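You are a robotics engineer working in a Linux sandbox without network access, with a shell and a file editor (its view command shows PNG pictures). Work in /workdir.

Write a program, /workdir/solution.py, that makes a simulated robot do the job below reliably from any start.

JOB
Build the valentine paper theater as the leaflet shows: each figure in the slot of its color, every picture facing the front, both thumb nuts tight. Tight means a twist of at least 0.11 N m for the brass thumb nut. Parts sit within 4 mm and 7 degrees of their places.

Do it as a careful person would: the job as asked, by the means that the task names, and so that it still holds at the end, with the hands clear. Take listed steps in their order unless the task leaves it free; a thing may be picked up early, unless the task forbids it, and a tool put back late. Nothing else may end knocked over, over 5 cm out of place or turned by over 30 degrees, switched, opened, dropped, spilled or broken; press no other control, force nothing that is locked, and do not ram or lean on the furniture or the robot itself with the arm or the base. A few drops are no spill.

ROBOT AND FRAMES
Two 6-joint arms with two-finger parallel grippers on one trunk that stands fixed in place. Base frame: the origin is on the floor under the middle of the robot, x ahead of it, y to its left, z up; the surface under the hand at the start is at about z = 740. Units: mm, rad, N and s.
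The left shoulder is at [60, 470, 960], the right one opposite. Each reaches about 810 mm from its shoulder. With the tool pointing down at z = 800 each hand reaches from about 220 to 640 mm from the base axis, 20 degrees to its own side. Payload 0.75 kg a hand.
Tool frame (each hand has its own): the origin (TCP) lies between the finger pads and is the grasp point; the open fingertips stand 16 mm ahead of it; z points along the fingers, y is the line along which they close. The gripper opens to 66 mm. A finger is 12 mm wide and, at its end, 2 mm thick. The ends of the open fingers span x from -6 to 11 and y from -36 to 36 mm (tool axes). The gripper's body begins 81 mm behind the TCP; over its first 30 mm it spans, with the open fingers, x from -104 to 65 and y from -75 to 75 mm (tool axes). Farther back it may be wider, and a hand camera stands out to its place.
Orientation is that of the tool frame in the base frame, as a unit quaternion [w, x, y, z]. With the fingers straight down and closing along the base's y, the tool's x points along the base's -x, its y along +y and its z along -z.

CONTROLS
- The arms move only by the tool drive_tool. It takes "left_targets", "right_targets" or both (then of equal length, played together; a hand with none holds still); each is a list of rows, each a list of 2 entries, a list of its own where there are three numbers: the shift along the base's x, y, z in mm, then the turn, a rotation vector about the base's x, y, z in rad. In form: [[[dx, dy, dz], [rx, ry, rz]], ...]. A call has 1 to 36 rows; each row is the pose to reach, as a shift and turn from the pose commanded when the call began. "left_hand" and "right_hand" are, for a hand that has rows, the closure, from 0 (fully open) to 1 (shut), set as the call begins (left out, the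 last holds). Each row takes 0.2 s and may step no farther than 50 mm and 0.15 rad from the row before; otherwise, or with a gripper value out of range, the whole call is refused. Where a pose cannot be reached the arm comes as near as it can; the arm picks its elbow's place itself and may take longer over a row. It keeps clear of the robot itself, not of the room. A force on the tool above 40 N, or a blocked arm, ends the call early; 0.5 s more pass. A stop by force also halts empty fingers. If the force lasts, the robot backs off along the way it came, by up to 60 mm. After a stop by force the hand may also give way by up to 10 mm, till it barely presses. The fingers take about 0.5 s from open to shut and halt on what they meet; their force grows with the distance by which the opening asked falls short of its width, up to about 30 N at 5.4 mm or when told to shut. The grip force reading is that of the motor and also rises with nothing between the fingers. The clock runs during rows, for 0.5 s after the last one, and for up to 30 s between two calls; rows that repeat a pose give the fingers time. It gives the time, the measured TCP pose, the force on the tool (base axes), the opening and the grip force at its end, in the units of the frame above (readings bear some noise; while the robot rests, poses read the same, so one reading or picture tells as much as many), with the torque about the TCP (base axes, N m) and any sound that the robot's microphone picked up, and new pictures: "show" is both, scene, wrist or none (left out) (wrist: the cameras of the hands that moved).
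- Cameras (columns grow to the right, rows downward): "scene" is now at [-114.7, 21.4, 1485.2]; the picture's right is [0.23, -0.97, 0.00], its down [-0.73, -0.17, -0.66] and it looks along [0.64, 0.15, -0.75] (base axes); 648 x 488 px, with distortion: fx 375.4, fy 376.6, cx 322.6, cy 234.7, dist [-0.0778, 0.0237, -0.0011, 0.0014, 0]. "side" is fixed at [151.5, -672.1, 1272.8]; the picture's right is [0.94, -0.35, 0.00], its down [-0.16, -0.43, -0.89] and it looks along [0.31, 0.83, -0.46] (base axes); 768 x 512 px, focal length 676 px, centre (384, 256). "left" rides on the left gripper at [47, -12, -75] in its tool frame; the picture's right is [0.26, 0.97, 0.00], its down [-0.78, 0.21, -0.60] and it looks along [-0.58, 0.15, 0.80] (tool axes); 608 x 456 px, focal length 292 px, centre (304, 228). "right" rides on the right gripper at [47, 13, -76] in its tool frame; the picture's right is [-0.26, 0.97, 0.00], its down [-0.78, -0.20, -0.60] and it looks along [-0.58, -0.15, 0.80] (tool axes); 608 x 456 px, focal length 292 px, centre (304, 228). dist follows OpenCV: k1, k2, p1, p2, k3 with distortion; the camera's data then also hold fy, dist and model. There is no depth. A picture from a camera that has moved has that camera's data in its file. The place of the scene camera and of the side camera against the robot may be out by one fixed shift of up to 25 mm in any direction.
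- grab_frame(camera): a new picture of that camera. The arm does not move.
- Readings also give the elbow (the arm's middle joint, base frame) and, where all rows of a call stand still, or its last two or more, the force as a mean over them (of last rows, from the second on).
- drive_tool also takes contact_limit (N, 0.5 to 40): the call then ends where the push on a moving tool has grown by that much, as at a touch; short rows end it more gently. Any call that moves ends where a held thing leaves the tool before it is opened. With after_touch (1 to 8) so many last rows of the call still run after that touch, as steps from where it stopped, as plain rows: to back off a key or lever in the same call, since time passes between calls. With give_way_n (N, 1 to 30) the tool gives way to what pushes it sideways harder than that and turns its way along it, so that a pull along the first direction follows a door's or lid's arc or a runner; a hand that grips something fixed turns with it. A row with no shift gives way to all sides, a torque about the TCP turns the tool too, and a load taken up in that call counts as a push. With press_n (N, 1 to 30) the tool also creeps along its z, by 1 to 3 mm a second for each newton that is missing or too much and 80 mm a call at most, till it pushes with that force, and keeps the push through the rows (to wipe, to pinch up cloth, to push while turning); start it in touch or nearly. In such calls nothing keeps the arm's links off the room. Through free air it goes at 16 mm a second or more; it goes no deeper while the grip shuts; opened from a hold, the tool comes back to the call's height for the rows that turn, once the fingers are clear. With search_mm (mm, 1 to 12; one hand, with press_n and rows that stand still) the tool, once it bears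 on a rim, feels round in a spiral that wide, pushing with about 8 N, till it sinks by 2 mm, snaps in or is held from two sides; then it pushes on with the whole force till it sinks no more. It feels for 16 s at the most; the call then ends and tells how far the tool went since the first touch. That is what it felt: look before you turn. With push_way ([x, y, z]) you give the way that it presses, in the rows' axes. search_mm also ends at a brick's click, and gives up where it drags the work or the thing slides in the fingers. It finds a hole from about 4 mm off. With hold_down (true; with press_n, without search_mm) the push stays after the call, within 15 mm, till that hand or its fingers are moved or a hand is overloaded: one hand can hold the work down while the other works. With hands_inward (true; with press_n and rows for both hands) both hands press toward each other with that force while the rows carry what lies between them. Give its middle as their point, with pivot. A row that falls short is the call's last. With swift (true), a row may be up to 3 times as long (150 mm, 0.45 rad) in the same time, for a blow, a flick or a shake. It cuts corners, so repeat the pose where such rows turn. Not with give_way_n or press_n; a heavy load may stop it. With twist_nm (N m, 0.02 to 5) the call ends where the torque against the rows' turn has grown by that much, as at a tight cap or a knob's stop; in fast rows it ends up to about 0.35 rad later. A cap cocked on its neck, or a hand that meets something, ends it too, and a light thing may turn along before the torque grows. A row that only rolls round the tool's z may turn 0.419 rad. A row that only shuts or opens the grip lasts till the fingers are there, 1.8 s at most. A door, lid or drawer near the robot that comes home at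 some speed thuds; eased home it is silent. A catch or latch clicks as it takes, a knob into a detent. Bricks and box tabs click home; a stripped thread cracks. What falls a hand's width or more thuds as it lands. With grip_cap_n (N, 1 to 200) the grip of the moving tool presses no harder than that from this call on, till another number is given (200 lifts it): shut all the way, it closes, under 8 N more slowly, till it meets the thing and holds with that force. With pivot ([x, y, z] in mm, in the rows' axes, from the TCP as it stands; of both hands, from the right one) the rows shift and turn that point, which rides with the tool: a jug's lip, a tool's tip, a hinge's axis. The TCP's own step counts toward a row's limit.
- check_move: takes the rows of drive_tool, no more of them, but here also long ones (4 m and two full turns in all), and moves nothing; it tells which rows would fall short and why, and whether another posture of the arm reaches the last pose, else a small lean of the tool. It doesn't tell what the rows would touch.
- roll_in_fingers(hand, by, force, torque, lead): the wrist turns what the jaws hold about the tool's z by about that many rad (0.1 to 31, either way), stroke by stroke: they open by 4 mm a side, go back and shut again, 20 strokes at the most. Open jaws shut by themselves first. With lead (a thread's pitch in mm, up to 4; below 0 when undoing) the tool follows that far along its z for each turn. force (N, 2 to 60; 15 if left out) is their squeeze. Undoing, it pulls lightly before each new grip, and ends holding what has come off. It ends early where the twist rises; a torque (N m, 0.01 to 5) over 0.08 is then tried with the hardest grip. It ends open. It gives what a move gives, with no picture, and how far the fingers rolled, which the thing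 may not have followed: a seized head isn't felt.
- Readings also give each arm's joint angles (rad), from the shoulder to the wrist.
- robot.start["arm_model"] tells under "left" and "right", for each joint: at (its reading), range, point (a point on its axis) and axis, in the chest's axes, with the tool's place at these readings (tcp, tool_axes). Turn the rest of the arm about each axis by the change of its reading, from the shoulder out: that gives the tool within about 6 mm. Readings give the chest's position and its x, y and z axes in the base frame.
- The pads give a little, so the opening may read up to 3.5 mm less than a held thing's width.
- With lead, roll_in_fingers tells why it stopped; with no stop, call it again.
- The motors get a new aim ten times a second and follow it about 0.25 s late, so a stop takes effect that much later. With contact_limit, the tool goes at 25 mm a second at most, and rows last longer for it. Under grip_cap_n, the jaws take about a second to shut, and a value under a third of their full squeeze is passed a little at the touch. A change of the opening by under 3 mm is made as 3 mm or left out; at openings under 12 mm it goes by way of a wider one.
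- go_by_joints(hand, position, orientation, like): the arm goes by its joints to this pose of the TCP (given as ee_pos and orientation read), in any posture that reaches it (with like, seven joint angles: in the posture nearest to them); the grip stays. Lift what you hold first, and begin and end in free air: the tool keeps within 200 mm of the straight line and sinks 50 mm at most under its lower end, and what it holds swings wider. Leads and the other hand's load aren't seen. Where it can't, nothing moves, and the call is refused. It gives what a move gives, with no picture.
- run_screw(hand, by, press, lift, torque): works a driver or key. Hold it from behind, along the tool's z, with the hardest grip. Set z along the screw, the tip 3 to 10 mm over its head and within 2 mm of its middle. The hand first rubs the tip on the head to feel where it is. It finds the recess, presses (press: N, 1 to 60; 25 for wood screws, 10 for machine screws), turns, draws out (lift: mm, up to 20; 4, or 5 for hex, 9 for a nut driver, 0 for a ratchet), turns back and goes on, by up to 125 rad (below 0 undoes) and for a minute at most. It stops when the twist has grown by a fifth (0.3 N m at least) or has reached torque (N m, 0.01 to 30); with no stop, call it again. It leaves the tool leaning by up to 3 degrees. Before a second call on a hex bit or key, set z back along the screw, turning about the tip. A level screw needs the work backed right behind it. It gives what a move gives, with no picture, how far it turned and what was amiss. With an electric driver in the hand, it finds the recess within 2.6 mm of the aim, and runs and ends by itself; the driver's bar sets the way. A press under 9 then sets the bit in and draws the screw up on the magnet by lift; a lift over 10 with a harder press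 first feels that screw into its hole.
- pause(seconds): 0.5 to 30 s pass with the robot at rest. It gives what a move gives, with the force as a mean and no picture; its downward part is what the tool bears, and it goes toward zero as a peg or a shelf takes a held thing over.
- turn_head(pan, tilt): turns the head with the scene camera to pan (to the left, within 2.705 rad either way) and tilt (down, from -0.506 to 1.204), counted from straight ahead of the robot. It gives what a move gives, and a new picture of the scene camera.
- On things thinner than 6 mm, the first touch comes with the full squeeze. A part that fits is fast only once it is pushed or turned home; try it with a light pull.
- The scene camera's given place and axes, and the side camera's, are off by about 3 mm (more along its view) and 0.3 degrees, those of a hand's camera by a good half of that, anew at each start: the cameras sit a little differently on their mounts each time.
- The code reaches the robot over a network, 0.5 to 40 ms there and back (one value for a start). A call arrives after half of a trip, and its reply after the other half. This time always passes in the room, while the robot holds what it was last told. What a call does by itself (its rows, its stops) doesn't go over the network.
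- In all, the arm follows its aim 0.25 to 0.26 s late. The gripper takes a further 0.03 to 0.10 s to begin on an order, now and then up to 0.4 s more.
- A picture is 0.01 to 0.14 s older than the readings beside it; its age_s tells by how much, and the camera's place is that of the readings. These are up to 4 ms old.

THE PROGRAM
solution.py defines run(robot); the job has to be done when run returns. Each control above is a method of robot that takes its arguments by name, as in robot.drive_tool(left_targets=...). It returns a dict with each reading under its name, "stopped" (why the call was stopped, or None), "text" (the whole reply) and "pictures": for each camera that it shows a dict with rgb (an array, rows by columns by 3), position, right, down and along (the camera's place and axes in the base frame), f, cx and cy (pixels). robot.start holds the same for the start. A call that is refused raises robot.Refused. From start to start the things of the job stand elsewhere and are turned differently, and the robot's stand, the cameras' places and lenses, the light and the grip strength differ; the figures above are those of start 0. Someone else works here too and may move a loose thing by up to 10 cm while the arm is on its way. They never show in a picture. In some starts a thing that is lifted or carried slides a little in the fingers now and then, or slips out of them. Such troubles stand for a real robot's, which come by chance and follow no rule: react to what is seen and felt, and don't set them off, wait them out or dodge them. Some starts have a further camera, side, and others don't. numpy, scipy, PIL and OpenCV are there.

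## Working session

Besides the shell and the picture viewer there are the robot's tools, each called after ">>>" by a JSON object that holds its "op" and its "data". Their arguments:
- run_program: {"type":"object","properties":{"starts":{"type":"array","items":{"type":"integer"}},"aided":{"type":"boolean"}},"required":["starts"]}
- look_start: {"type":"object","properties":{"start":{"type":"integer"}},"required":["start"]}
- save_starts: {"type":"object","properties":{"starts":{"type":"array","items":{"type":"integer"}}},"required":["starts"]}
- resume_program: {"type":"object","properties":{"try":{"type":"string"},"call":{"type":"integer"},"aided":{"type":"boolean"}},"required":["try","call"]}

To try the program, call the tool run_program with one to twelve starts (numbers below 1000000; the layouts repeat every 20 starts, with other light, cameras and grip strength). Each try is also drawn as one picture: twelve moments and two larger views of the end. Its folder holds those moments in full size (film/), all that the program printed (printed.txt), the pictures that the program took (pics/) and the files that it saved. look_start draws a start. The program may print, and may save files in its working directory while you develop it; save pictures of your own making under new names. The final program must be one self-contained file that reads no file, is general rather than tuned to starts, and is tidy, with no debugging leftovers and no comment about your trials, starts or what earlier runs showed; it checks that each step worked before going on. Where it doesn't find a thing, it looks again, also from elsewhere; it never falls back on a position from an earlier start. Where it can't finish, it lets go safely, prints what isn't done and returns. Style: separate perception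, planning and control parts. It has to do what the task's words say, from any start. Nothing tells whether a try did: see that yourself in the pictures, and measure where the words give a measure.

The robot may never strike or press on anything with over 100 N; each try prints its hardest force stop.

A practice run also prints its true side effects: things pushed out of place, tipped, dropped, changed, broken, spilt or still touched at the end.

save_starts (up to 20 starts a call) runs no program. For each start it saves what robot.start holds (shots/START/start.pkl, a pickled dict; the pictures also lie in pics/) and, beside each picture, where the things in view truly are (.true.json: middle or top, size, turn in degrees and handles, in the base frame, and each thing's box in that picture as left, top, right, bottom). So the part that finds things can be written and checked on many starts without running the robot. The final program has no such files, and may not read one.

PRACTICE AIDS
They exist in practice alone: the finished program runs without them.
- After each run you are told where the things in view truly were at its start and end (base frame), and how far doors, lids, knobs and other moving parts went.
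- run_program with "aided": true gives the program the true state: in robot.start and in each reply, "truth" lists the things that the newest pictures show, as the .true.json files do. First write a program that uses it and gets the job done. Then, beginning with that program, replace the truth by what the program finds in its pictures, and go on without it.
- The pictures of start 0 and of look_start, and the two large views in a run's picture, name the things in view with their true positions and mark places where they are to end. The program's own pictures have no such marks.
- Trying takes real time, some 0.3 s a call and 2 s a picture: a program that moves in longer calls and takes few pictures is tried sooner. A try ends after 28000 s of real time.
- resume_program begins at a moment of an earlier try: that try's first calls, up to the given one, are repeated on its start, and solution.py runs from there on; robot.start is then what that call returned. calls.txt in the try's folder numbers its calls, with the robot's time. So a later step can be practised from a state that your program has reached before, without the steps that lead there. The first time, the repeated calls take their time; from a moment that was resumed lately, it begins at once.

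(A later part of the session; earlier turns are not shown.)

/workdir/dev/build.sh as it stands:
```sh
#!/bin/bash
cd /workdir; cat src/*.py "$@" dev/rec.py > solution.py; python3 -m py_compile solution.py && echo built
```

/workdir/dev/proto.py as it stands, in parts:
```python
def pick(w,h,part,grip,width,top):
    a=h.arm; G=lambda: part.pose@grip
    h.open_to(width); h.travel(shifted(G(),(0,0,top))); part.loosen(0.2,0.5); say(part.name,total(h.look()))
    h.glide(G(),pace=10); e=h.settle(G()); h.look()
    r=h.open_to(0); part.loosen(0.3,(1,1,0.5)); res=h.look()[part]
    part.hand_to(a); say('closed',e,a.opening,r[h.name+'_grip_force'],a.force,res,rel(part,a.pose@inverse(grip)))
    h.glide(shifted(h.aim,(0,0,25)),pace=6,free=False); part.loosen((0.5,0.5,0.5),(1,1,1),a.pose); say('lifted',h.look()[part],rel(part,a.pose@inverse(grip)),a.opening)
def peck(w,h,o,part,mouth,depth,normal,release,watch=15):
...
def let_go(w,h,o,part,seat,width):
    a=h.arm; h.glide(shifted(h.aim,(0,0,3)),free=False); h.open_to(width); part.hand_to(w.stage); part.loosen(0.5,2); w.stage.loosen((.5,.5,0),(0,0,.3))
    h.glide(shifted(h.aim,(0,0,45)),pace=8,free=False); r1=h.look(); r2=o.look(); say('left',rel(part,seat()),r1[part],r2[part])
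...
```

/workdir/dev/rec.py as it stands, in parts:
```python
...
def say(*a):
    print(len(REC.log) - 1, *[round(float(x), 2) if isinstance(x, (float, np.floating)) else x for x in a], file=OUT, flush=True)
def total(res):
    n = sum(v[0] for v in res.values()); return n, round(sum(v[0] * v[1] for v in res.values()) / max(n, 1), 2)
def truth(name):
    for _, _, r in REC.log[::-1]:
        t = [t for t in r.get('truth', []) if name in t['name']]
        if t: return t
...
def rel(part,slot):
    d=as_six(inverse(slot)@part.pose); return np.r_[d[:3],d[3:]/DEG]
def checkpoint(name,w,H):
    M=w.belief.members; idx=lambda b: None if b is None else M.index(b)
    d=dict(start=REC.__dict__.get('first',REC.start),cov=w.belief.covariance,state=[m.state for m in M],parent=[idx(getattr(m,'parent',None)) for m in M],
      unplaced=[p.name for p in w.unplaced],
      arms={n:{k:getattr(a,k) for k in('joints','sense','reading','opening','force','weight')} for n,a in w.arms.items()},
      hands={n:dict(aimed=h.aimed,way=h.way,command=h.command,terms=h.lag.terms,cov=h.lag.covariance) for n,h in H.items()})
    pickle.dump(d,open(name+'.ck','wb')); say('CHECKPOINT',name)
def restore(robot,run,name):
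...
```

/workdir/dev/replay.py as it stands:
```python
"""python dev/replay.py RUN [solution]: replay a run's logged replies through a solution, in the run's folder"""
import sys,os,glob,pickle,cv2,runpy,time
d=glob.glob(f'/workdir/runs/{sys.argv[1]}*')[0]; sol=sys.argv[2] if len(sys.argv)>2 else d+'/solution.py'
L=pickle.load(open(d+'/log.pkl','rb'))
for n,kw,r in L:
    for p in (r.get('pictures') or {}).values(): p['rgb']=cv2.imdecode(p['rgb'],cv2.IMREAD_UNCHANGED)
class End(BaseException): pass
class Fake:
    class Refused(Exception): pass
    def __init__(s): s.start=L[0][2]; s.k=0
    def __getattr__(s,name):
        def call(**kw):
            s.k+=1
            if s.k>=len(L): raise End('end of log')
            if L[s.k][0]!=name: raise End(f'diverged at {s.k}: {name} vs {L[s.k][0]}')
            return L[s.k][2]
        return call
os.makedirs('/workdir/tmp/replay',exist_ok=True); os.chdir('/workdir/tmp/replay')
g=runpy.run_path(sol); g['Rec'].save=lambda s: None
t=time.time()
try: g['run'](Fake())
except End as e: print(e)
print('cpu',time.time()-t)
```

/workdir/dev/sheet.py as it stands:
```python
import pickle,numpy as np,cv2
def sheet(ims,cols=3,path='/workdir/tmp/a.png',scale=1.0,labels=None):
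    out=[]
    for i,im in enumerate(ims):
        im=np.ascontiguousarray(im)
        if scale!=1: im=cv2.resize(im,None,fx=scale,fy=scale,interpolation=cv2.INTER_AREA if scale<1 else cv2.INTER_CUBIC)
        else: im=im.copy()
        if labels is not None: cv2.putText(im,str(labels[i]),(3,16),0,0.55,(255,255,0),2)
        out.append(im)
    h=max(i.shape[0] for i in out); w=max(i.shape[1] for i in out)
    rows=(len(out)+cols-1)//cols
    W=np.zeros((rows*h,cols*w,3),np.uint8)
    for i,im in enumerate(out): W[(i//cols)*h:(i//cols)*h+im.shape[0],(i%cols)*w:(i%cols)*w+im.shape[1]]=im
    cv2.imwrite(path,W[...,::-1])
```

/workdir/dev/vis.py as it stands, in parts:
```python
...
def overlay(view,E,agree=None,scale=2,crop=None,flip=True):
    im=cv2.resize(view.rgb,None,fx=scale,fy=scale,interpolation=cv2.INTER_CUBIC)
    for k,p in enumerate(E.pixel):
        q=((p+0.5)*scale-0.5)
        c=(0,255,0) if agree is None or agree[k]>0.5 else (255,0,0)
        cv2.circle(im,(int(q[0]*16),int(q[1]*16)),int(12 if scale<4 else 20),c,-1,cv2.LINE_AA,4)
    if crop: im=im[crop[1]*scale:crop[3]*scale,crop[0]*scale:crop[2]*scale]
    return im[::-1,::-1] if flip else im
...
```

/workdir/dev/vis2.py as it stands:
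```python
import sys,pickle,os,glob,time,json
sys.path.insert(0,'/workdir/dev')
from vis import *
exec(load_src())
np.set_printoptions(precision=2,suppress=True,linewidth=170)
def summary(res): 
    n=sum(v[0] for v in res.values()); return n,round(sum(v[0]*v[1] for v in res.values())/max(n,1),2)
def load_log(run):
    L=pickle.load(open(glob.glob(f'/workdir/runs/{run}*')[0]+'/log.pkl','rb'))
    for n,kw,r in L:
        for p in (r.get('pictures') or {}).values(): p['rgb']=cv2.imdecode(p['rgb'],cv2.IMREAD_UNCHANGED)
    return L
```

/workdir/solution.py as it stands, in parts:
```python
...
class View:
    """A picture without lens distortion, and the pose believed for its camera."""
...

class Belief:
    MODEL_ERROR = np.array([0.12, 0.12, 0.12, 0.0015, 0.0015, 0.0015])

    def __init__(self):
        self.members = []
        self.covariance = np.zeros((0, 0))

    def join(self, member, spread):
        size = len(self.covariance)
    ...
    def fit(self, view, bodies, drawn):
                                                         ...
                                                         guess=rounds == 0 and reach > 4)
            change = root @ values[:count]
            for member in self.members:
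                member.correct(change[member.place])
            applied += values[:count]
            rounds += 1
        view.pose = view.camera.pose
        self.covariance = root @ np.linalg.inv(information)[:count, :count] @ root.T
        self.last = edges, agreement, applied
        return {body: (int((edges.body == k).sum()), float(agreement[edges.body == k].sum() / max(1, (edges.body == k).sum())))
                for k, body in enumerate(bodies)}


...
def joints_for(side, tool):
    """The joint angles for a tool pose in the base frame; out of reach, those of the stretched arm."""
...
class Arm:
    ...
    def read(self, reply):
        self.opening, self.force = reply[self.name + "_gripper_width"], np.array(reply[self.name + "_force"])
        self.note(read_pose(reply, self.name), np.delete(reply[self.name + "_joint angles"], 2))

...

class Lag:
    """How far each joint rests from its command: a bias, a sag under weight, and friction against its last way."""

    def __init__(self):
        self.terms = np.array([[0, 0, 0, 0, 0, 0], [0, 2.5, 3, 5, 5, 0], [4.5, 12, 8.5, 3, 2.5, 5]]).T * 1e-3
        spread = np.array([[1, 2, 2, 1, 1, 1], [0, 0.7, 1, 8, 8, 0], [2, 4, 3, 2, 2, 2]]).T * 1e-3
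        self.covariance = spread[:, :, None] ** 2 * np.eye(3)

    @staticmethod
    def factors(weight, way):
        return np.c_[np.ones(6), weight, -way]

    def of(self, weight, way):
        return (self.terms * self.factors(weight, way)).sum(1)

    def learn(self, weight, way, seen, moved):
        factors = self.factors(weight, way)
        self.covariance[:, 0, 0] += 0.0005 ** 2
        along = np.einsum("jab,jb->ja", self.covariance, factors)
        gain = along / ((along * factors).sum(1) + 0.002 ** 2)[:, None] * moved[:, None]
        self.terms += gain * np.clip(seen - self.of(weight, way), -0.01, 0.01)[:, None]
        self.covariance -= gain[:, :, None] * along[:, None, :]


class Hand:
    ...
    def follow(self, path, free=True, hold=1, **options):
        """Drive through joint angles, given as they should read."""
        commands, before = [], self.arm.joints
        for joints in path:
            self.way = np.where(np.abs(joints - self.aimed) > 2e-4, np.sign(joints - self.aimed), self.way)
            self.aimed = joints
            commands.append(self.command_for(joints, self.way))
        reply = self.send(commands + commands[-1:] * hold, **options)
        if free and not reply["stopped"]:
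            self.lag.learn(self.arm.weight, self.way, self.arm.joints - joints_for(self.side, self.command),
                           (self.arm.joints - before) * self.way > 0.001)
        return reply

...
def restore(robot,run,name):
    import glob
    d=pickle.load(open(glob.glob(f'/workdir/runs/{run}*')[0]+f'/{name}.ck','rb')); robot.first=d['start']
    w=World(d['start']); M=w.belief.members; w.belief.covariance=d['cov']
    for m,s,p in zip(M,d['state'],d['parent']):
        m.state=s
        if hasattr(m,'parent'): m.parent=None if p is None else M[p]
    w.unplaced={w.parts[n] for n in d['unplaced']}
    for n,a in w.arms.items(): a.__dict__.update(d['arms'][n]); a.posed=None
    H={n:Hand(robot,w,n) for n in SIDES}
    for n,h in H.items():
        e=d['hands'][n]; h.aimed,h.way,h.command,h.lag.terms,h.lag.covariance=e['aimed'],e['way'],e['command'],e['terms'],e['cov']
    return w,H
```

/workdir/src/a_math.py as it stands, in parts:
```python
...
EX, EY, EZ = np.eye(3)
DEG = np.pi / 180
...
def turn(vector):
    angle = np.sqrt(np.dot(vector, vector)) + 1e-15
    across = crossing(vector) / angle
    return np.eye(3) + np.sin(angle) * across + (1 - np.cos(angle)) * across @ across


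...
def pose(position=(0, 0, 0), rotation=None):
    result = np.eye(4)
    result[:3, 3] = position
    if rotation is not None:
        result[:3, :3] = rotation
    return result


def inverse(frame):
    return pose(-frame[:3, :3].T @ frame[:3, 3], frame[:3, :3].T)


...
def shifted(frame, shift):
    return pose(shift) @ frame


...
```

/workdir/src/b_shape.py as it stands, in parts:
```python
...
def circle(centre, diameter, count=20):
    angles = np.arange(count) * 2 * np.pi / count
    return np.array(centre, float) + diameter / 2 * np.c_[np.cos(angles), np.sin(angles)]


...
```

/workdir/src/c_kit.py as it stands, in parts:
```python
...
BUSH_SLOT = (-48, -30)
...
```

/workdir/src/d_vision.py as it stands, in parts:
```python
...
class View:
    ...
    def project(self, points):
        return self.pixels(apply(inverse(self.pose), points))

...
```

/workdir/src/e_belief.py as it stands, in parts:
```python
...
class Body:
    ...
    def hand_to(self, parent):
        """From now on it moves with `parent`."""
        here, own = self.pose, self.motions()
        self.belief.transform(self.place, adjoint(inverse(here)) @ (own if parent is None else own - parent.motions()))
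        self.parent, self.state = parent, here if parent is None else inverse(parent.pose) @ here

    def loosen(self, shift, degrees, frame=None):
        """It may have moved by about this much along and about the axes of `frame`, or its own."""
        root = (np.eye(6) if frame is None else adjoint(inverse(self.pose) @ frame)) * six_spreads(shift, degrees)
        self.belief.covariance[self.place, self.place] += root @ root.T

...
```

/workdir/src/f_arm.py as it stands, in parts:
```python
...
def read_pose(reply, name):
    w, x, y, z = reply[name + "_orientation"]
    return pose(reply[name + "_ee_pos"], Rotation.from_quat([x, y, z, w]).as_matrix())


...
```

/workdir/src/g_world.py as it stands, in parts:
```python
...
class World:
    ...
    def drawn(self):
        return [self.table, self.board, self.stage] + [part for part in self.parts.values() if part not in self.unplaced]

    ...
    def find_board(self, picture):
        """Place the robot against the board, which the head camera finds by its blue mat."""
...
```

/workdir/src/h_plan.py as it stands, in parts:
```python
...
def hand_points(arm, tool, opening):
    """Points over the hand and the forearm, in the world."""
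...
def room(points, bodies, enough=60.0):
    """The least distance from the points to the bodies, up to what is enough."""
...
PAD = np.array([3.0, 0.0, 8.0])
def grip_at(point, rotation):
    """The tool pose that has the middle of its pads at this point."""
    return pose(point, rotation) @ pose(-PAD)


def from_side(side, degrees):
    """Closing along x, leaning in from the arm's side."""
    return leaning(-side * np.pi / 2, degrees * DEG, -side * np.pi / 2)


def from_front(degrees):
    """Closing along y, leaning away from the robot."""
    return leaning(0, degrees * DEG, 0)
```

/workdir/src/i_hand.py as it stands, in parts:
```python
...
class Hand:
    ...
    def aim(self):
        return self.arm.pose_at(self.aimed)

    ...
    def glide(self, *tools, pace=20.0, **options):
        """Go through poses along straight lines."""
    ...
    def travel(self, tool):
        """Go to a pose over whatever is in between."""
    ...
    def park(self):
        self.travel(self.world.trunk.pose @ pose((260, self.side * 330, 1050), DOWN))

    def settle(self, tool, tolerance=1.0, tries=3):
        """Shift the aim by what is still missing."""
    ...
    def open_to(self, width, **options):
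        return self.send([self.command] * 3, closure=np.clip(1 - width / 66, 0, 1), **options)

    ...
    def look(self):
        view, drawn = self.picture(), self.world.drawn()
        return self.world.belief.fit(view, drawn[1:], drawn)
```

```bash
cd /workdir
python3 - <<'E'
import pickle
L=pickle.load(open('runs/018_start18/log.pkl','rb'))
for k,(n,kw,r) in enumerate(L):
    x=[l for l in r.get('text','').split('\n') if not l.startswith(('left','right_','right joints','chest','time','head'))]
    if x and k: print(k,x)
E
cat > dev/e14.py <<'E'
def experiment(robot):
    r=robot.start
    for k in range(17):
        T=read_pose(r,'right'); piv=(T[:3,:3]@PAD).tolist(); ax=T[:3,2]*0+np.array([0,0,-1.])
        r=robot.drive_tool(right_targets=[[[0,0,0],(ax*6*DEG).tolist()]]*2,pivot=piv,show='wrist')
        t=[t for t in r.get('truth',[]) if ('nut' in t['name'] and t['centre'][2]>850) or 'roof' in t['name']]
        tz=[np.dot(q['right_ft_torque'],T[:3,2]) for q in [r]+[robot.pause(seconds=0.5) for _ in range(3)]]
        say(np.array(tz),r['right_joint angles'][6],r['right_gripper_width'],[(x['centre'],x['yaw'],x['tilt']) for x in t])
    r=robot.drive_tool(right_targets=[[[0,0,0],[0,0,0]]]*4,right_hand=0.4,show='wrist'); say([t for t in r['truth'] if 'nut' in t['name']])
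E
dev/build.sh dev/proto.py dev/e14.py
```

```text
118 ['stopped in row 5 (right hand): the held thing left the tool; the commanded pose is now the measured one']
built
```

>>> {"op": "resume_program", "data": {"try": "018_start18", "call": 526, "aided": true}}

```text
start 18: the program ran to its end; ended at 859 s after 69 calls; force stops 0; side effects: none; picture: runs/019_start18/film.png
truly, at the start (base frame, mm): grooved side wall middle [485.0, 121.0, 826.0], turned -90.0 degrees; grooved side wall middle [485.0, -175.0, 826.0], turned 90.0 degrees; blue sky flat middle [540.0, -299.0, 810.0], turned -90.0 degrees; green garden flat middle [442.0, 245.0, 810.0], turned -90.0 degrees; pink hearts flat middle [440.0, -299.0, 810.0], turned -90.0 degrees; red curtain flat middle [540.0, 245.0, 810.0], turned -90.0 degrees; bear figure middle [340.0, -337.0, 790.0], turned -90.0 degrees; puppy figure middle [340.0, 282.0, 792.0], turned -90.0 degrees; lamb figure middle [305.0, 208.0, 786.0], turned -90.0 degrees; mail box figure middle [305.0, -262.0, 781.0], turned -90.0 degrees; yellow flower bush middle [340.0, -182.0, 768.0], turned -90.0 degrees; theater roof middle [310.0, -27.0, 766.0], turned -90.0 degrees; heart crest middle [340.0, 128.0, 783.0], turned -90.0 degrees; brass thumb nut middle [297.0, 117.0, 754.0], turned -108.0 degrees; brass thumb nut middle [277.0, -194.0, 754.0], turned 28.0 degrees; blue project board middle [410.0, -27.0, 752.0], turned -90.0 degrees
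truly, at the end (base frame, mm): grooved side wall middle [456.0, 46.0, 826.0], turned -91.0 degrees; grooved side wall middle [453.0, -96.0, 826.0], turned 88.0 degrees; blue sky flat middle [491.0, -25.0, 823.0], turned -91.0 degrees; green garden flat middle [467.0, -25.0, 823.0], turned -91.0 degrees; pink hearts flat middle [443.0, -24.0, 823.0], turned -91.0 degrees; red curtain flat middle [419.0, -23.0, 823.0], turned -91.0 degrees; bear figure middle [455.0, -6.0, 792.0], turned -92.0 degrees; puppy figure middle [454.0, -45.0, 794.0], turned -92.0 degrees; lamb figure middle [479.0, -27.0, 788.0], turned -91.0 degrees; mail box figure middle [432.0, 18.0, 783.0], turned -92.0 degrees; yellow flower bush middle [340.0, -182.0, 768.0], turned -90.0 degrees; theater roof middle [455.0, -26.0, 893.0], turned -92.0 degrees; heart crest middle [340.0, 128.0, 783.0], turned -90.0 degrees; brass thumb nut middle [297.0, 117.0, 754.0], turned -108.0 degrees; brass thumb nut middle [453.0, -98.0, 897.0], turned -9.0 degrees; theater stage middle [450.0, -25.0, 756.0], turned -91.0 degrees
```

```bash
cd /workdir; sed 's/\.0,/,/g; s/\.0\]/]/g; s/\.0)/)/g; s/  */ /g' runs/019_start18/out.txt | cut -c1-420; tail -1 runs/019_start18/calls.txt
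```

```text
4 [-0.07 -0.03 -0.04 -0.07] -0.94 22.4 [([455, -27, 893], -91, 0), ([455, -99, 897], 71, 0)]
8 [-0.03 -0.08 -0.05 -0.03] -0.84 22.4 [([455, -27, 893], -91, 0), ([455, -99, 897], 65, 0)]
12 [-0.06 -0.04 -0.04 -0.09] -0.74 22.4 [([455, -27, 893], -91, 0), ([455, -99, 897], 59, 0)]
16 [-0.05 -0.04 -0.07 -0.06] -0.63 22.4 [([455, -27, 893], -91, 0), ([455, -99, 897], 53, 0)]
20 [-0.08 -0.06 -0.07 -0.04] -0.53 22.4 [([455, -27, 893], -91, 0), ([455, -99, 897], 48, 0)]
24 [-0.04 -0.05 -0.05 -0.06] -0.42 22.4 [([455, -27, 893], -91, 0), ([455, -99, 897], 42, 0)]
28 [-0.07 -0.04 -0.05 -0.06] -0.3 22.4 [([455, -27, 893], -91, 0), ([455, -99, 897], 36, 0)]
32 [-0.07 -0.08 -0.06 -0.07] -0.2 22.4 [([456, -27, 893], -91, 0), ([455, -99, 897], 30, 0)]
36 [-0.14 -0.08 -0.09 -0.06] -0.09 22.4 [([456, -27, 893], -91, 0), ([455, -99, 897], 24, 0)]
40 [-0.16 -0.04 -0.12 -0.06] 0.02 22.4 [([456, -27, 893], -91, 0), ([455, -99, 897], 18, 0)]
44 [-0.19 -0.13 -0.09 -0.08] 0.12 22.4 [([456, -27, 893], -91, 0), ([455, -99, 897], 12, 0)]
48 [-0.33 -0.14 -0.14 -0.16] 0.23 22.4 [([456, -27, 893], -91, 0), ([455, -99, 897], 7, 0)]
52 [-0.38 -0.23 -0.18 -0.17] 0.34 22.4 [([456, -27, 893], -91, 0), ([455, -99, 897], 2, 0)]
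56 [-0.47 -0.3 -0.22 -0.2 ] 0.44 22.6 [([456, -27, 893], -91, 0), ([455, -99, 897], -3, 0)]
60 [-0.49 -0.31 -0.24 -0.21] 0.56 22.6 [([456, -26, 893], -91, 0), ([454, -99, 897], -7, 0)]
64 [-0.35 -0.24 -0.2 -0.17] 0.67 23.2 [([456, -26, 893], -91, 0), ([454, -99, 897], -8, 0)]
68 [-0.33 -0.21 -0.2 -0.18] 0.78 23.6 [([455, -26, 893], -92, 0), ([453, -98, 897], -9, 0)]
69 [{'name': 'brass thumb nut', 'centre': [297, 117, 754], 'size': [25, 25, 12], 'yaw': -108, 'tilt': 0, 'foot_top_z': [748, 760]}, {'name': 'brass thumb nut', 'centre': [453, -98, 897], 'size': [25, 25, 12], 'yaw': -9, 'tilt': 0, 'foot_top_z': [891, 903]}]
595 859.3 s drive_tool
```

```bash
cd /workdir
cat > dev/e15.py <<'E'
def experiment(robot):
    w,H=restore(robot,'016','roof')
    h,o=H['right'],H['left']; a=h.arm; part=w.parts['bush']
    grip=pose((0,0,17),from_front(50))@pose((-3,0,-11))
    pick(w,h,part,grip,66,45)
    mouth=lambda: w.stage.pose@pose((*BUSH_SLOT,0))
    say('room',room(hand_points(a,mouth()@pose((0,0,-10))@grip,64),[b for b in w.drawn() if b is not part]))
    peck(w,h,o,part,mouth,10,EX,grip,8)
    h.glide(shifted(h.aim,(0,0,3)),free=False); h.open_to(66); part.hand_to(w.stage); part.loosen(0.5,2)
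    h.glide(shifted(h.aim,(-25,0,30)),pace=8,free=False); say('left',h.look()[part],o.look()[part],rel(part,mouth()))
    h.park(); h,o=o,h; a=h.arm; part=w.parts['heart']
    grip=grip_at((0,8,46),from_side(1,45)@turn(EZ*np.pi)); pick(w,h,part,grip,20,45)
    mouth=lambda: w.parts['roof'].pose@pose((0,0,20))
    peck(w,h,o,part,mouth,10,EX,grip); let_go(w,h,o,part,lambda: mouth()@pose((0,0,-10)),18)
    for k in H.values(): k.park()
    checkpoint('all',w,H)
    wall=w.parts['left wall']; G=w.stage.pose@pose((-38,71,35),from_front(45))@pose(-PAD)
    say('room',room(hand_points(a,G,24),[b for b in w.drawn() if b is not wall]))
    h.open_to(24); h.travel(shifted(G,(-35,0,20))); h.look(); h.glide(G,pace=6); h.settle(G); h.open_to(0); say(a.opening)
    w.stage.hand_to(a)
    for n in('left wall','right wall','roof'): w.parts[n].hand_to(w.stage)
    for goal in(pose((0,30,764)),pose((20,0,764),turn(EZ*20*DEG))):
        r=h.glide(goal@inverse(w.stage.state),pace=5,free=False); say('dragged',rel(w.stage,goal),a.force,a.opening)
        w.stage.loosen(1,1); say(total(h.look()),total(o.look()),rel(w.stage,goal),truth('stage'))
    h.open_to(24); w.stage.hand_to(None); h.glide(h.aim@pose((0,0,-40)),pace=8); h.look()
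E
dev/build.sh dev/proto.py dev/e15.py
```

```text
built
```

>>> {"op": "resume_program", "data": {"try": "016_start18", "call": 401, "aided": true}}

```text
start 18: the program ran to its end; ended at 541 s after 12 calls; force stops 0; side effects: th bush is still touched; picture: runs/020_start18/film.png
truly, at the start (base frame, mm): grooved side wall middle [485.0, 121.0, 826.0], turned -90.0 degrees; grooved side wall middle [485.0, -175.0, 826.0], turned 90.0 degrees; blue sky flat middle [540.0, -299.0, 810.0], turned -90.0 degrees; green garden flat middle [442.0, 245.0, 810.0], turned -90.0 degrees; pink hearts flat middle [440.0, -299.0, 810.0], turned -90.0 degrees; red curtain flat middle [540.0, 245.0, 810.0], turned -90.0 degrees; bear figure middle [340.0, -337.0, 790.0], turned -90.0 degrees; puppy figure middle [340.0, 282.0, 792.0], turned -90.0 degrees; lamb figure middle [305.0, 208.0, 786.0], turned -90.0 degrees; mail box figure middle [305.0, -262.0, 781.0], turned -90.0 degrees; yellow flower bush middle [340.0, -182.0, 768.0], turned -90.0 degrees; theater roof middle [310.0, -27.0, 766.0], turned -90.0 degrees; heart crest middle [340.0, 128.0, 783.0], turned -90.0 degrees; brass thumb nut middle [297.0, 117.0, 754.0], turned -108.0 degrees; brass thumb nut middle [277.0, -194.0, 754.0], turned 28.0 degrees; blue project board middle [410.0, -27.0, 752.0], turned -90.0 degrees
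truly, at the end (base frame, mm): grooved side wall middle [455.0, 44.0, 826.0], turned -90.0 degrees; grooved side wall middle [456.0, -98.0, 826.0], turned 90.0 degrees; blue sky flat middle [491.0, -26.0, 823.0], turned -90.0 degrees; green garden flat middle [467.0, -27.0, 823.0], turned -90.0 degrees; pink hearts flat middle [444.0, -26.0, 823.0], turned -90.0 degrees; red curtain flat middle [420.0, -26.0, 823.0], turned -90.0 degrees; bear figure middle [455.0, -7.0, 792.0], turned -90.0 degrees; puppy figure middle [455.0, -47.0, 794.0], turned -90.0 degrees; lamb figure middle [479.0, -29.0, 788.0], turned -90.0 degrees; mail box figure middle [431.0, 16.0, 783.0], turned -90.0 degrees; yellow flower bush middle [406.0, -56.0, 793.0], turned -91.0 degrees; theater roof middle [457.0, -26.0, 893.0], turned -90.0 degrees; heart crest middle [340.0, 128.0, 783.0], turned -90.0 degrees; brass thumb nut middle [297.0, 117.0, 754.0], turned -108.0 degrees; brass thumb nut middle [277.0, -194.0, 754.0], turned 28.0 degrees; blue project board middle [410.0, -27.0, 752.0], turned -90.0 degrees
Traceback (most recent call last):
  File "solution.py", line 1280, in run
    try: experiment(REC)
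         ~~~~~~~~~~^^^^^
  File "solution.py", line 1230, in experiment
    peck(w,h,o,part,mouth,10,EX,grip,8)
    ~~~~^^^^^^^^^^^^^^^^^^^^^^^^^^^^^^^
  File "solution.py", line 1169, in peck
    T=viewpoint(w,o.arm,apply(mouth(),(0,0,watch)),np.concatenate([hand_points(a,at(0,0,z),20) for z in(-depth,12,60)]),normal); o.travel(T)
                                                                                                                                 ~~~~~~~~^^^
  File "solution.py", line 1129, in travel
    over_start, over_goal = route(self.world, self.arm, self.aim, tool)
                            ~~~~~^^^^^^^^^^^^^^^^^^^^^^^^^^^^^^^^^^^^^^
  File "solution.py", line 973, in route
    for level in np.arange(min(start[2, 3], goal[2, 3]), 1200, 20):
                                            ~~~~^^^^^^
TypeError: 'NoneType' object is not subscriptable
```

```bash
cd /workdir; sed 's/\.0,/,/g; s/\.0\]/]/g; s/\.0)/)/g; s/  */ /g' runs/020_start18/out.txt | cut -c1-300; tail -1 runs/020_start18/calls.txt
```

```text
3 bush (1158, 0.7)
7 closed 0.82 56.4 33.0 [-2.1 -4. 5.5] (33, 0.375977834392346) [-0.76 -0.65 1.14 0.72 -0.5 0.12]
9 lifted (79, 0.6134697131190682) [-0.29 -0.21 1.38 0.98 -4. 0.67] 56.4
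9 room -1.18
Traceback (most recent call last):
 File "solution.py", line 1280, in run
 try: experiment(REC)
 ~~~~~~~~~~^^^^^
 File "solution.py", line 1230, in experiment
 peck(w,h,o,part,mouth,10,EX,grip,8)
 ~~~~^^^^^^^^^^^^^^^^^^^^^^^^^^^^^^^
 File "solution.py", line 1169, in peck
 T=viewpoint(w,o.arm,apply(mouth(),(0,0,watch)),np.concatenate([hand_points(a,at(0,0,z),20) for z in(-depth,12,60)]),normal); o.travel(T)
 ~~~~~~~~^^^
 File "solution.py", line 1129, in travel
 over_start, over_goal = route(self.world, self.arm, self.aim, tool)
 ~~~~~^^^^^^^^^^^^^^^^^^^^^^^^^^^^^^^^^^^^^^
 File "solution.py", line 973, in route
 for level in np.arange(min(start[2, 3], goal[2, 3]), 1200, 20):
 ~~~~^^^^^^
TypeError: 'NoneType' object is not subscriptable
413 540.9 s drive_tool
```

```bash
cd /workdir; sed -i 's/for z in(-depth,12,60)\]),normal); o.travel(T)/for z in(-depth,12,60)]),normal); T is None or o.travel(T)/' dev/proto.py
sed -i "s/say('room',room(hand_points(a,mouth()@pose((0,0,-10))@grip,64),\[b for b in w.drawn() if b is not part\]))/say('room',{b.name:round(room(hand_points(a,mouth()@pose((0,0,-10))@grip,64),[b]),1) for b in w.drawn() if b is not part and room(hand_points(a,mouth()@pose((0,0,-10))@grip,64),[b])<15})/; s/peck(w,h,o,part,mouth,10,EX,grip,8)/peck(w,h,o,part,mouth,10,EY,grip,8)/" dev/e15.py; dev/build.sh dev/proto.py dev/e15.py
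```

```text
built
```

>>> {"op": "resume_program", "data": {"try": "016_start18", "call": 401, "aided": true}}

```text
start 18: the program ran to its end; ended at 631 s after 75 calls; force stops 0; side effects: none; picture: runs/021_start18/film.png
truly, at the start (base frame, mm): grooved side wall middle [485.0, 121.0, 826.0], turned -90.0 degrees; grooved side wall middle [485.0, -175.0, 826.0], turned 90.0 degrees; blue sky flat middle [540.0, -299.0, 810.0], turned -90.0 degrees; green garden flat middle [442.0, 245.0, 810.0], turned -90.0 degrees; pink hearts flat middle [440.0, -299.0, 810.0], turned -90.0 degrees; red curtain flat middle [540.0, 245.0, 810.0], turned -90.0 degrees; bear figure middle [340.0, -337.0, 790.0], turned -90.0 degrees; puppy figure middle [340.0, 282.0, 792.0], turned -90.0 degrees; lamb figure middle [305.0, 208.0, 786.0], turned -90.0 degrees; mail box figure middle [305.0, -262.0, 781.0], turned -90.0 degrees; yellow flower bush middle [340.0, -182.0, 768.0], turned -90.0 degrees; theater roof middle [310.0, -27.0, 766.0], turned -90.0 degrees; heart crest middle [340.0, 128.0, 783.0], turned -90.0 degrees; brass thumb nut middle [297.0, 117.0, 754.0], turned -108.0 degrees; brass thumb nut middle [277.0, -194.0, 754.0], turned 28.0 degrees; blue project board middle [410.0, -27.0, 752.0], turned -90.0 degrees
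truly, at the end (base frame, mm): grooved side wall middle [411.0, 44.0, 826.0], turned -72.0 degrees; grooved side wall middle [454.0, -92.0, 826.0], turned 108.0 degrees; blue sky flat middle [466.0, -13.0, 823.0], turned -73.0 degrees; green garden flat middle [444.0, -20.0, 823.0], turned -73.0 degrees; pink hearts flat middle [421.0, -28.0, 823.0], turned -73.0 degrees; red curtain flat middle [398.0, -35.0, 823.0], turned -72.0 degrees; bear figure middle [426.0, -6.0, 792.0], turned -72.0 degrees; puppy figure middle [438.0, -44.0, 794.0], turned -72.0 degrees; lamb figure middle [456.0, -18.0, 788.0], turned -73.0 degrees; mail box figure middle [397.0, 10.0, 783.0], turned -72.0 degrees; yellow flower bush middle [392.0, -68.0, 770.0], turned -73.0 degrees; theater roof middle [433.0, -24.0, 893.0], turned -73.0 degrees; heart crest middle [433.0, -23.0, 924.0], turned -73.0 degrees; brass thumb nut middle [297.0, 117.0, 754.0], turned -108.0 degrees; brass thumb nut middle [277.0, -194.0, 754.0], turned 28.0 degrees; blue project board middle [410.0, -27.0, 752.0], turned -90.0 degrees
```

```bash
cd /workdir; sed 's/\.0,/,/g; s/\.0\]/]/g; s/\.0)/)/g; s/  */ /g' runs/021_start18/out.txt | cut -c1-260 | head -60; tail -1 runs/021_start18/calls.txt
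```

```text
3 bush (1132, 0.68)
7 closed 0.94 56.4 33.0 [-1.2 -1.5 4.3] (35, 0.41602698582968517) [-0.97 -0.81 0.94 0.64 -0.3 -0.02]
9 lifted (84, 0.5947926354275808) [-0.51 -0.31 1.21 0.48 -3.79 0.9 ] 56.4
9 room {'stage': np.float64(-1), 'red flat': np.float64(6), 'right wall': np.float64(-1.2)}
14 above [-0.75 0.06 12.61 -0.34 1.94 0. ] F [-3.3 -5.5 2.5] ag [66. 0.26] [0. 0.] st [41.25 0.67] grip [-2.43 -0.34 1.3 0.26 -1.9 0.98]
16 peck [-0.06 0.43] [ 2.11 2.98 0.59 0.4 -0.41 0.09] [-3.1 -6.7 7. ]
17 peck [-1.32 -1.36] [ 1.22 1.69 1.09 0.37 -0.53 0.07] [-3. -6.2 7.3]
18 peck [-2.06 -2.38] [-0.23 0.41 0.98 0.11 -0.12 0.06] [-3.9 -6.4 6. ]
19 peck [-1.92 -2.62] [-2.42 -0.43 -2.93 0.04 0.18 0.2 ] [-3. -5.7 3.1]
22 home [-2.83 0.53 -7.26 0.26 -0.69 -0.44] F [ -9. -10.3 13. ] ag [48. 0.29] [0. 0.] st [41.45 0.44] grip [-2.57 -0.34 1.3 0.31 -2.33 0.76]
27 left (87, 0.5607226549813212) (0, 0) [-3.83 1.19 -7.48 0.39 -6.13 0.71]
32 heart (1115, 0.53)
39 closed 1.67 1.8 33.6 [-0.9 0.5 0.2] (94, 0.6951338802443291) [-0.7 1.52 -1.24 0.25 0.72 -0.31]
41 lifted (112, 0.6324188250299656) [-0.13 1.17 -0.66 -0.23 0.17 -0.25] 1.8
47 above [-0.26 -0.63 11.69 -0.51 0.04 -0.15] F [ 0.3 -0.5 2.8] ag [74. 0.67] [193. 0.58] st [41.64 0.18] grip [-0.2 0.46 -1.44 -0.62 0.15 -0.14]
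49 peck [-0.41 -0.55] [ 1.56 -0.04 -0.65 -0.25 -0.21 0.2 ] [ 1.7 -0.4 3.6]
50 peck [-1.34 -0.52] [ 0.08 -0.55 -1.82 -0.12 -0.03 0.26] [ 1.1 -1.2 2.8]
53 home [ -0.13 -0.33 -10.01 -0.22 0.04 0.11] F [-1.2 0.6 4.6] ag [65. 0.78] [162. 0.66] st [41.66 0.06] grip [-0.21 0.37 -1.3 -0.52 0.19 -0.27]
58 left [ 0.05 -0.08 0.06 -0.08 0.26 0.35] (94, 0.6979846680367433) (200, 0.6443968816932079)
60 CHECKPOINT all
60 room -1.38
66 16.4
67 dragged [ 5.55 0.16 2.63 -0.72 -0.15 0.33] [ 5.8 -8. -4.5] 16.4
69 (1011, 0.65) (980, 0.67) [ 8.57 3.27 0.61 -0.21 -1.3 1.93] [{'name': 'theater stage', 'centre': [419, 6, 756], 'size': [172, 116, 16], 'yaw': -88, 'tilt': 0, 'foot_top_z': [748, 764]}]
70 dragged [ 2.59 2.79 -0.98 0.33 -0.12 -0.18] [-4.8 11.4 1.9] 16.4
72 (775, 0.58) (925, 0.7) [ 0.37 2.86 -0.83 0.56 -1.02 -2.02] [{'name': 'theater stage', 'centre': [429, -25, 756], 'size': [172, 116, 16], 'yaw': -72, 'tilt': 0, 'foot_top_z': [748, 764]}]
476 630.9 s grab_frame
```

```bash
cd /workdir
export OMP_NUM_THREADS=1 OPENBLAS_NUM_THREADS=1; cat > tmp/lagdata.py <<'E'
import sys,glob,pickle,re,os
out=[]
for run in ('012','013','015','016','021'):
    d=glob.glob(f'/workdir/runs/{run}*')[0]; s=open(d+'/solution.py').read()
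    s=s.replace('''        if free and not reply["stopped"]:''','''        DATA.append((self.name,free,joints_for(self.side,self.command),self.arm.joints.copy(),before.copy(),self.way.copy(),self.arm.weight.copy(),self.aimed.copy(),np.array([before]+list(path))[-2:],len(path),self.arm.force.copy()))
        if free and not reply["stopped"]:''')
    s=s.replace('class Lag:','import atexit,pickle\nDATA=[]\natexit.register(lambda D=DATA,p=pickle: p.dump(D,open("/workdir/tmp/lag_%s.pkl","wb")))\nclass Lag:'%run)
    open('/workdir/tmp/s.py','w').write(s); os.system(f'python3 /workdir/dev/replay.py {run} /workdir/tmp/s.py >/dev/null 2>&1')
E
python3 tmp/lagdata.py; cat > tmp/t1.py <<'E'
import pickle,glob,numpy as np
import matplotlib; matplotlib.use('Agg'); import matplotlib.pyplot as P
D=sum((pickle.load(open(f,'rb')) for f in sorted(glob.glob('/workdir/tmp/lag_*.pkl'))),[])
print(len(D))
fig,ax=P.subplots(2,3,figsize=(15,8))
for r,arm in enumerate(('left','right')):
    E=[d for d in D if d[0]==arm and d[1]]
    for j in range(3):
        lag=np.array([(d[3]-d[2])[j] for d in E])*1e3; way=np.array([d[5][j] for d in E]); W=np.array([d[6][j] for d in E]); mv=np.array([(d[3]-d[4])[j] for d in E])*way; last=np.array([abs(d[8][1]-d[8][0])[j] for d in E])*1e3
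        ok=mv>0.001
        x=W if j else last
        for s,m in((1,'^'),(-1,'v')):
            k=ok&(way==s); c=ax[r,j].scatter(x[k],lag[k],c=np.log10(last[k]+.1),marker=m,vmin=0,vmax=1.8,cmap='jet')
        ax[r,j].set_title(f'{arm} {j}')
P.colorbar(c); P.tight_layout(); P.savefig('/workdir/tmp/a.png',dpi=75)
E
rm -f tmp/a.png; python3 tmp/t1.py
```

```text
Traceback (most recent call last):
  File "/workdir/tmp/t1.py", line 2, in <module>
    import matplotlib; matplotlib.use('Agg'); import matplotlib.pyplot as P
    ^^^^^^^^^^^^^^^^^
ModuleNotFoundError: No module named 'matplotlib'
```

View /workdir/tmp/a.png

```text
The path /workdir/tmp/a.png does not exist. Please provide a valid path.
```

```bash
cd /workdir; export OMP_NUM_THREADS=1 OPENBLAS_NUM_THREADS=1; cat > tmp/t1.py <<'E'
import pickle,glob,numpy as np,cv2
D=sum((pickle.load(open(f,'rb')) for f in sorted(glob.glob('/workdir/tmp/lag_*.pkl'))),[])
print(len(D))
im=np.full((760,1260,3),255,np.uint8)
for r,arm in enumerate(('left','right')):
    E=[d for d in D if d[0]==arm and d[1]]
    for j in range(3):
        lag=np.array([(d[3]-d[2])[j] for d in E])*1e3; way=np.array([d[5][j] for d in E]); W=np.array([d[6][j] for d in E]); mv=np.array([(d[3]-d[4])[j] for d in E])*way; last=np.array([abs(d[8][1]-d[8][0])[j] for d in E])*1e3
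        ok=mv>0.001; x=W if j else np.log10(last+.1); x0,x1=x.min(),x.max()
        X=lambda v:int(j*420+30+(v-x0)/(x1-x0)*370); Y=lambda v:int(r*380+230-v*5.5)
        for g in range(-20,41,10): cv2.line(im,(X(x0),Y(g)),(X(x1),Y(g)),(220,220,220)); cv2.putText(im,str(g),(j*420,Y(g)),0,.4,(0,0,0))
        cv2.putText(im,f'{arm} {j} x {x0:.1f}..{x1:.1f}',(j*420+100,r*380+370),0,.5,(0,0,0))
        for k in np.flatnonzero(ok):
            c=cv2.applyColorMap(np.uint8([[np.clip(np.log10(last[k]+.1)/1.8,0,1)*255]]),cv2.COLORMAP_JET)[0,0].tolist()
            cv2.circle(im,(X(x[k]),Y(lag[k])),4,c,-1 if way[k]>0 else 1)
cv2.imwrite('/workdir/tmp/a.png',im)
E
rm -f tmp/a.png; python3 tmp/t1.py
```

```text
256
```

View /workdir/tmp/a.png

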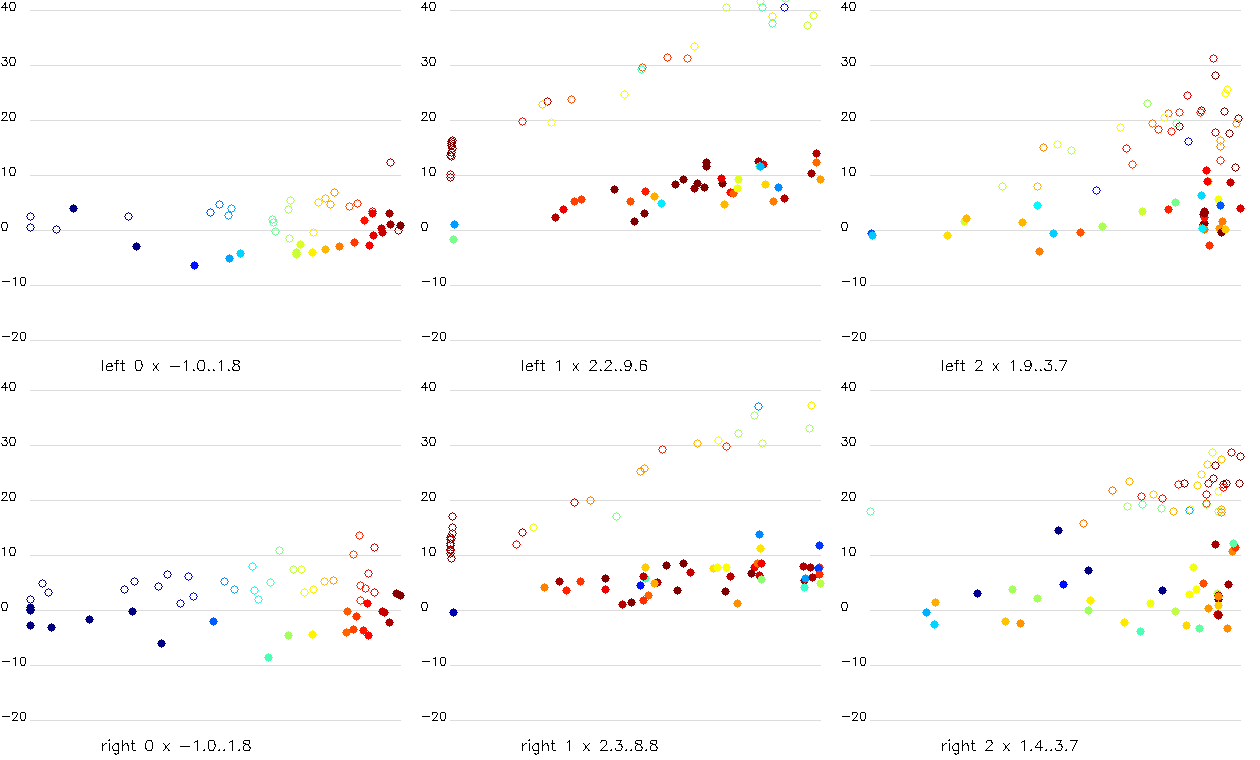

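```bash
cd /workdir; export OMP_NUM_THREADS=1 OPENBLAS_NUM_THREADS=1; cat > tmp/t1.py <<'E'
import pickle,glob,numpy as np
np.set_printoptions(precision=2,suppress=True,linewidth=170)
D=sum((pickle.load(open(f,'rb')) for f in sorted(glob.glob('/workdir/tmp/lag_*.pkl'))),[])
for arm in('left','right'):
    E=[d for d in D if d[0]==arm and d[1]]; R=[]
    for j in range(6):
        lag=np.array([(d[3]-d[2])[j] for d in E])*1e3; way=np.array([d[5][j] for d in E]); W=np.array([d[6][j] for d in E]); mv=np.array([(d[3]-d[4])[j] for d in E])*way; last=np.array([abs(d[8][1]-d[8][0])[j] for d in E])*1e3
        ok=mv>0.003
        A=np.c_[np.ones(len(E)),W,-way,-way*abs(W),way*last/50]
        c=np.linalg.lstsq(np.r_[A[ok],0.1*np.eye(5)],np.r_[lag[ok],np.zeros(5)],rcond=None)[0]; r=lag-A@c
        c0=np.linalg.lstsq(A[ok][:,:3],lag[ok],rcond=None)[0]
        print(arm,j,ok.sum(),c,'rms',round(r[ok].std(),2),'slow',round(r[ok&(last<15)].std(),2),'old',round((lag-A[:,:3]@c0)[ok].std(),2),'W',np.round([W.min(),W.max()],2)); R.append(r*ok)
    print(np.corrcoef(R)[:3])
E
python3 tmp/t1.py
```

```text
left 0 39 [0.72 0.   3.08 0.   1.35] rms 2.82 slow 1.85 old 2.86 W [0. 0.]
left 1 70 [1.45 2.64 5.16 1.16 0.92] rms 2.2 slow 2.32 old 3.43 W [2.2  9.57]
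left 2 72 [-10.13   6.13  -4.36   3.62  -0.03] rms 3.72 slow 2.86 old 3.96 W [1.9 3.7]
left 3 74 [ 0.49 15.09  2.45 -4.56 -0.78] rms 3.6 slow 2.19 old 3.65 W [-0.36  0.37]
left 4 75 [-0.04  1.76  1.52 -2.3  -0.76] rms 3.18 slow 2.73 old 3.21 W [-0.25  0.35]
left 5 75 [ 0.15 -5.61  3.82  6.76 -1.08] rms 4.62 slow 4.15 old 4.68 W [-0.  0.]
[[ 1.   -0.03  0.05 -0.2  -0.12  0.33]
 [-0.03  1.   -0.64  0.06  0.43 -0.01]
 [ 0.05 -0.64  1.    0.1  -0.66 -0.16]]
right 0 45 [ 1.49 -0.    4.04  0.    0.78] rms 3.04 slow 2.59 old 3.05 W [0. 0.]
right 1 76 [ 1.55  2.4  -0.63  1.72 -1.32] rms 2.36 slow 3.0 old 3.64 W [2.26 8.76]
right 2 77 [ 4.17  2.41  7.56  0.23 -1.98] rms 3.78 slow 4.09 old 3.89 W [1.38 3.66]
right 3 76 [-0.67 13.01  2.26 -1.71 -0.58] rms 4.34 slow 3.54 old 4.36 W [-0.34  0.35]
right 4 79 [ 0.11  8.52  1.74 -0.13 -0.71] rms 2.94 slow 3.59 old 2.96 W [-0.4  0.4]
right 5 78 [-0.01 -6.23  2.86  8.65 -0.32] rms 5.47 slow 4.52 old 5.47 W [-0.    0.01]
[[ 1.   -0.04 -0.03 -0.38 -0.12  0.4 ]
 [-0.04  1.   -0.47 -0.1   0.5   0.05]
 [-0.03 -0.47  1.    0.21 -0.63 -0.15]]
```

```bash
cd /workdir; export OMP_NUM_THREADS=1 OPENBLAS_NUM_THREADS=1; rm -f tmp/a.png; cat > tmp/t2.py <<'E'
exec(open('/workdir/dev/vis2.py').read())
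ims=[]
for s in (1,3,5,6,9,11,14,15,17):
    S=pickle.load(open(f'/workdir/shots/{s}/start.pkl','rb')); w=World(S); v,sc,res=w.find_board(S['pictures']['scene']); im=v.rgb.copy()
    P=np.array([(200,-190,740),(200,190,740),(200,190,1005),(200,-190,1005)])
    cv2.polylines(im,[np.int32(v.project(P))],True,(0,255,0),1)
    ims.append(im[40:400,40:620])
sheet(ims,3,scale=0.75,labels=(1,3,5,6,9,11,14,15,17))
E
python3 tmp/t2.py
```

```text
(no output)
```

View /workdir/tmp/a.png

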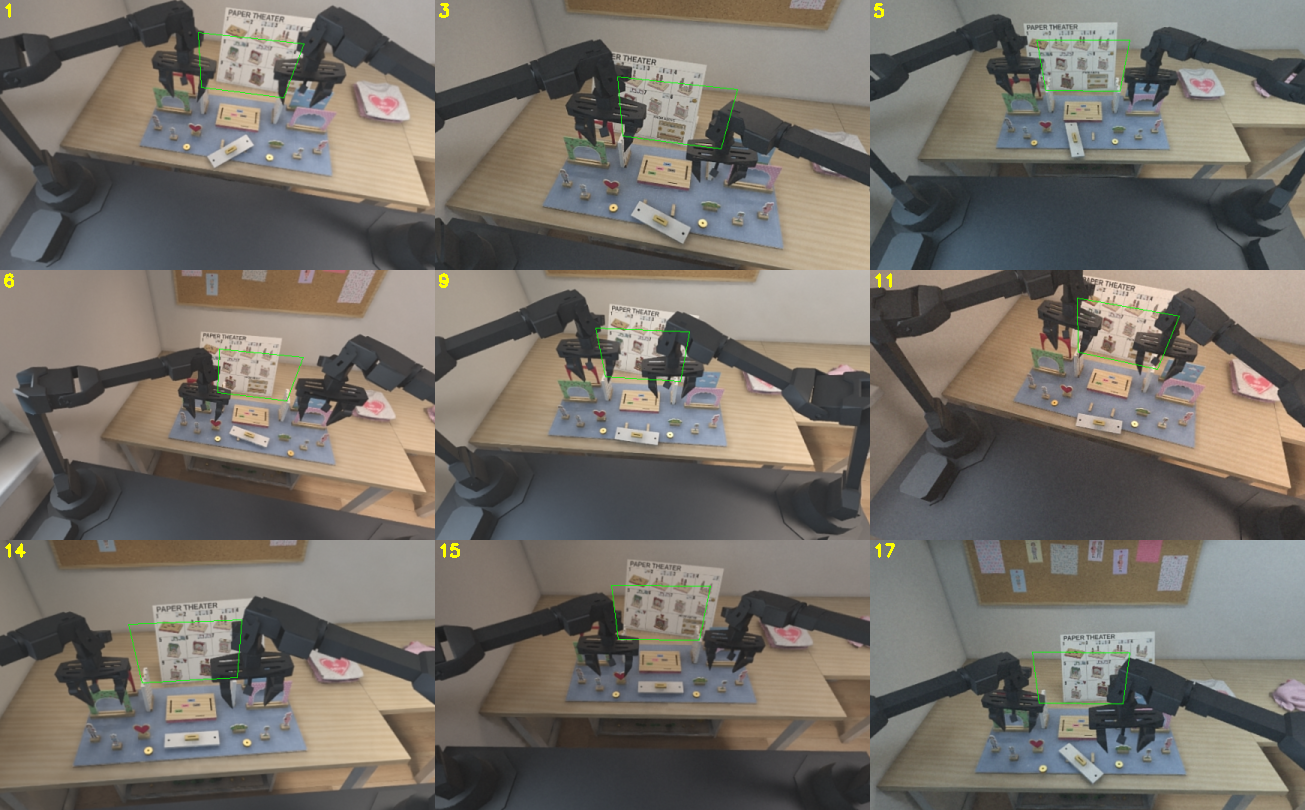

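```bash
cd /workdir; export OMP_NUM_THREADS=1 OPENBLAS_NUM_THREADS=1; cat > dev/views.py <<'E'
"""python dev/views.py RUN : replay a run and store, for each fit, the view's pose and all body poses -> tmp/views_RUN.pkl"""
import sys,glob,os
run=sys.argv[1]; d=glob.glob(f'/workdir/runs/{run}*')[0]; s=open(d+'/solution.py').read()
s=s.replace('''        self.last = edges, agreement, applied
''','''        DATA[len(REC.log)-1]=dict(pose=view.pose,bodies={b.name:b.pose for b in drawn},px=edges.pixel,ag=agreement)
''')
s=s.replace('class Belief:','import atexit,pickle\nDATA={}\natexit.register(lambda D=DATA,p=pickle: p.dump(D,open("/workdir/tmp/views_%s.pkl","wb")))\nclass Belief:'%run)
open('/workdir/tmp/s.py','w').write(s); os.system(f'python3 /workdir/dev/replay.py {run} /workdir/tmp/s.py 2>&1 | tail -1')
E
cat >> dev/vis2.py <<'E'
class Cam:
    def __init__(s,p): s.pose=p
def views(run):
    L=load_log(run); D=pickle.load(open(f'/workdir/tmp/views_{run}.pkl','rb')); out={}
    for k,d in D.items():
        if k and L[k][2].get('pictures'):
            v=View(list(L[k][2]['pictures'].values())[0],Cam(d['pose'])); v.d=d; out[k]=v
    return out
def shown(v,scale=1,crop=None):
    class E: pixel=v.d['px']
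    return overlay(v,E,v.d['ag'],scale,crop)
E
for r in 012 021 015 016; do python3 dev/views.py $r; done; rm -f tmp/a.png; cat > tmp/t2.py <<'E'
exec(open('/workdir/dev/vis2.py').read())
V=views('021'); print(list(V))
sheet([shown(V[k]) for k in(3,9,13,26)],2)
E
python3 tmp/t2.py
```

```text
cpu 12.523590564727783
cpu 5.855700731277466
cpu 13.643908739089966
cpu 4.494685888290405
[3, 5, 7, 9, 13, 14, 21, 22, 26, 27, 32, 37, 39, 41, 46, 47, 52, 53, 57, 58, 64, 68, 69, 71, 72, 75]
```

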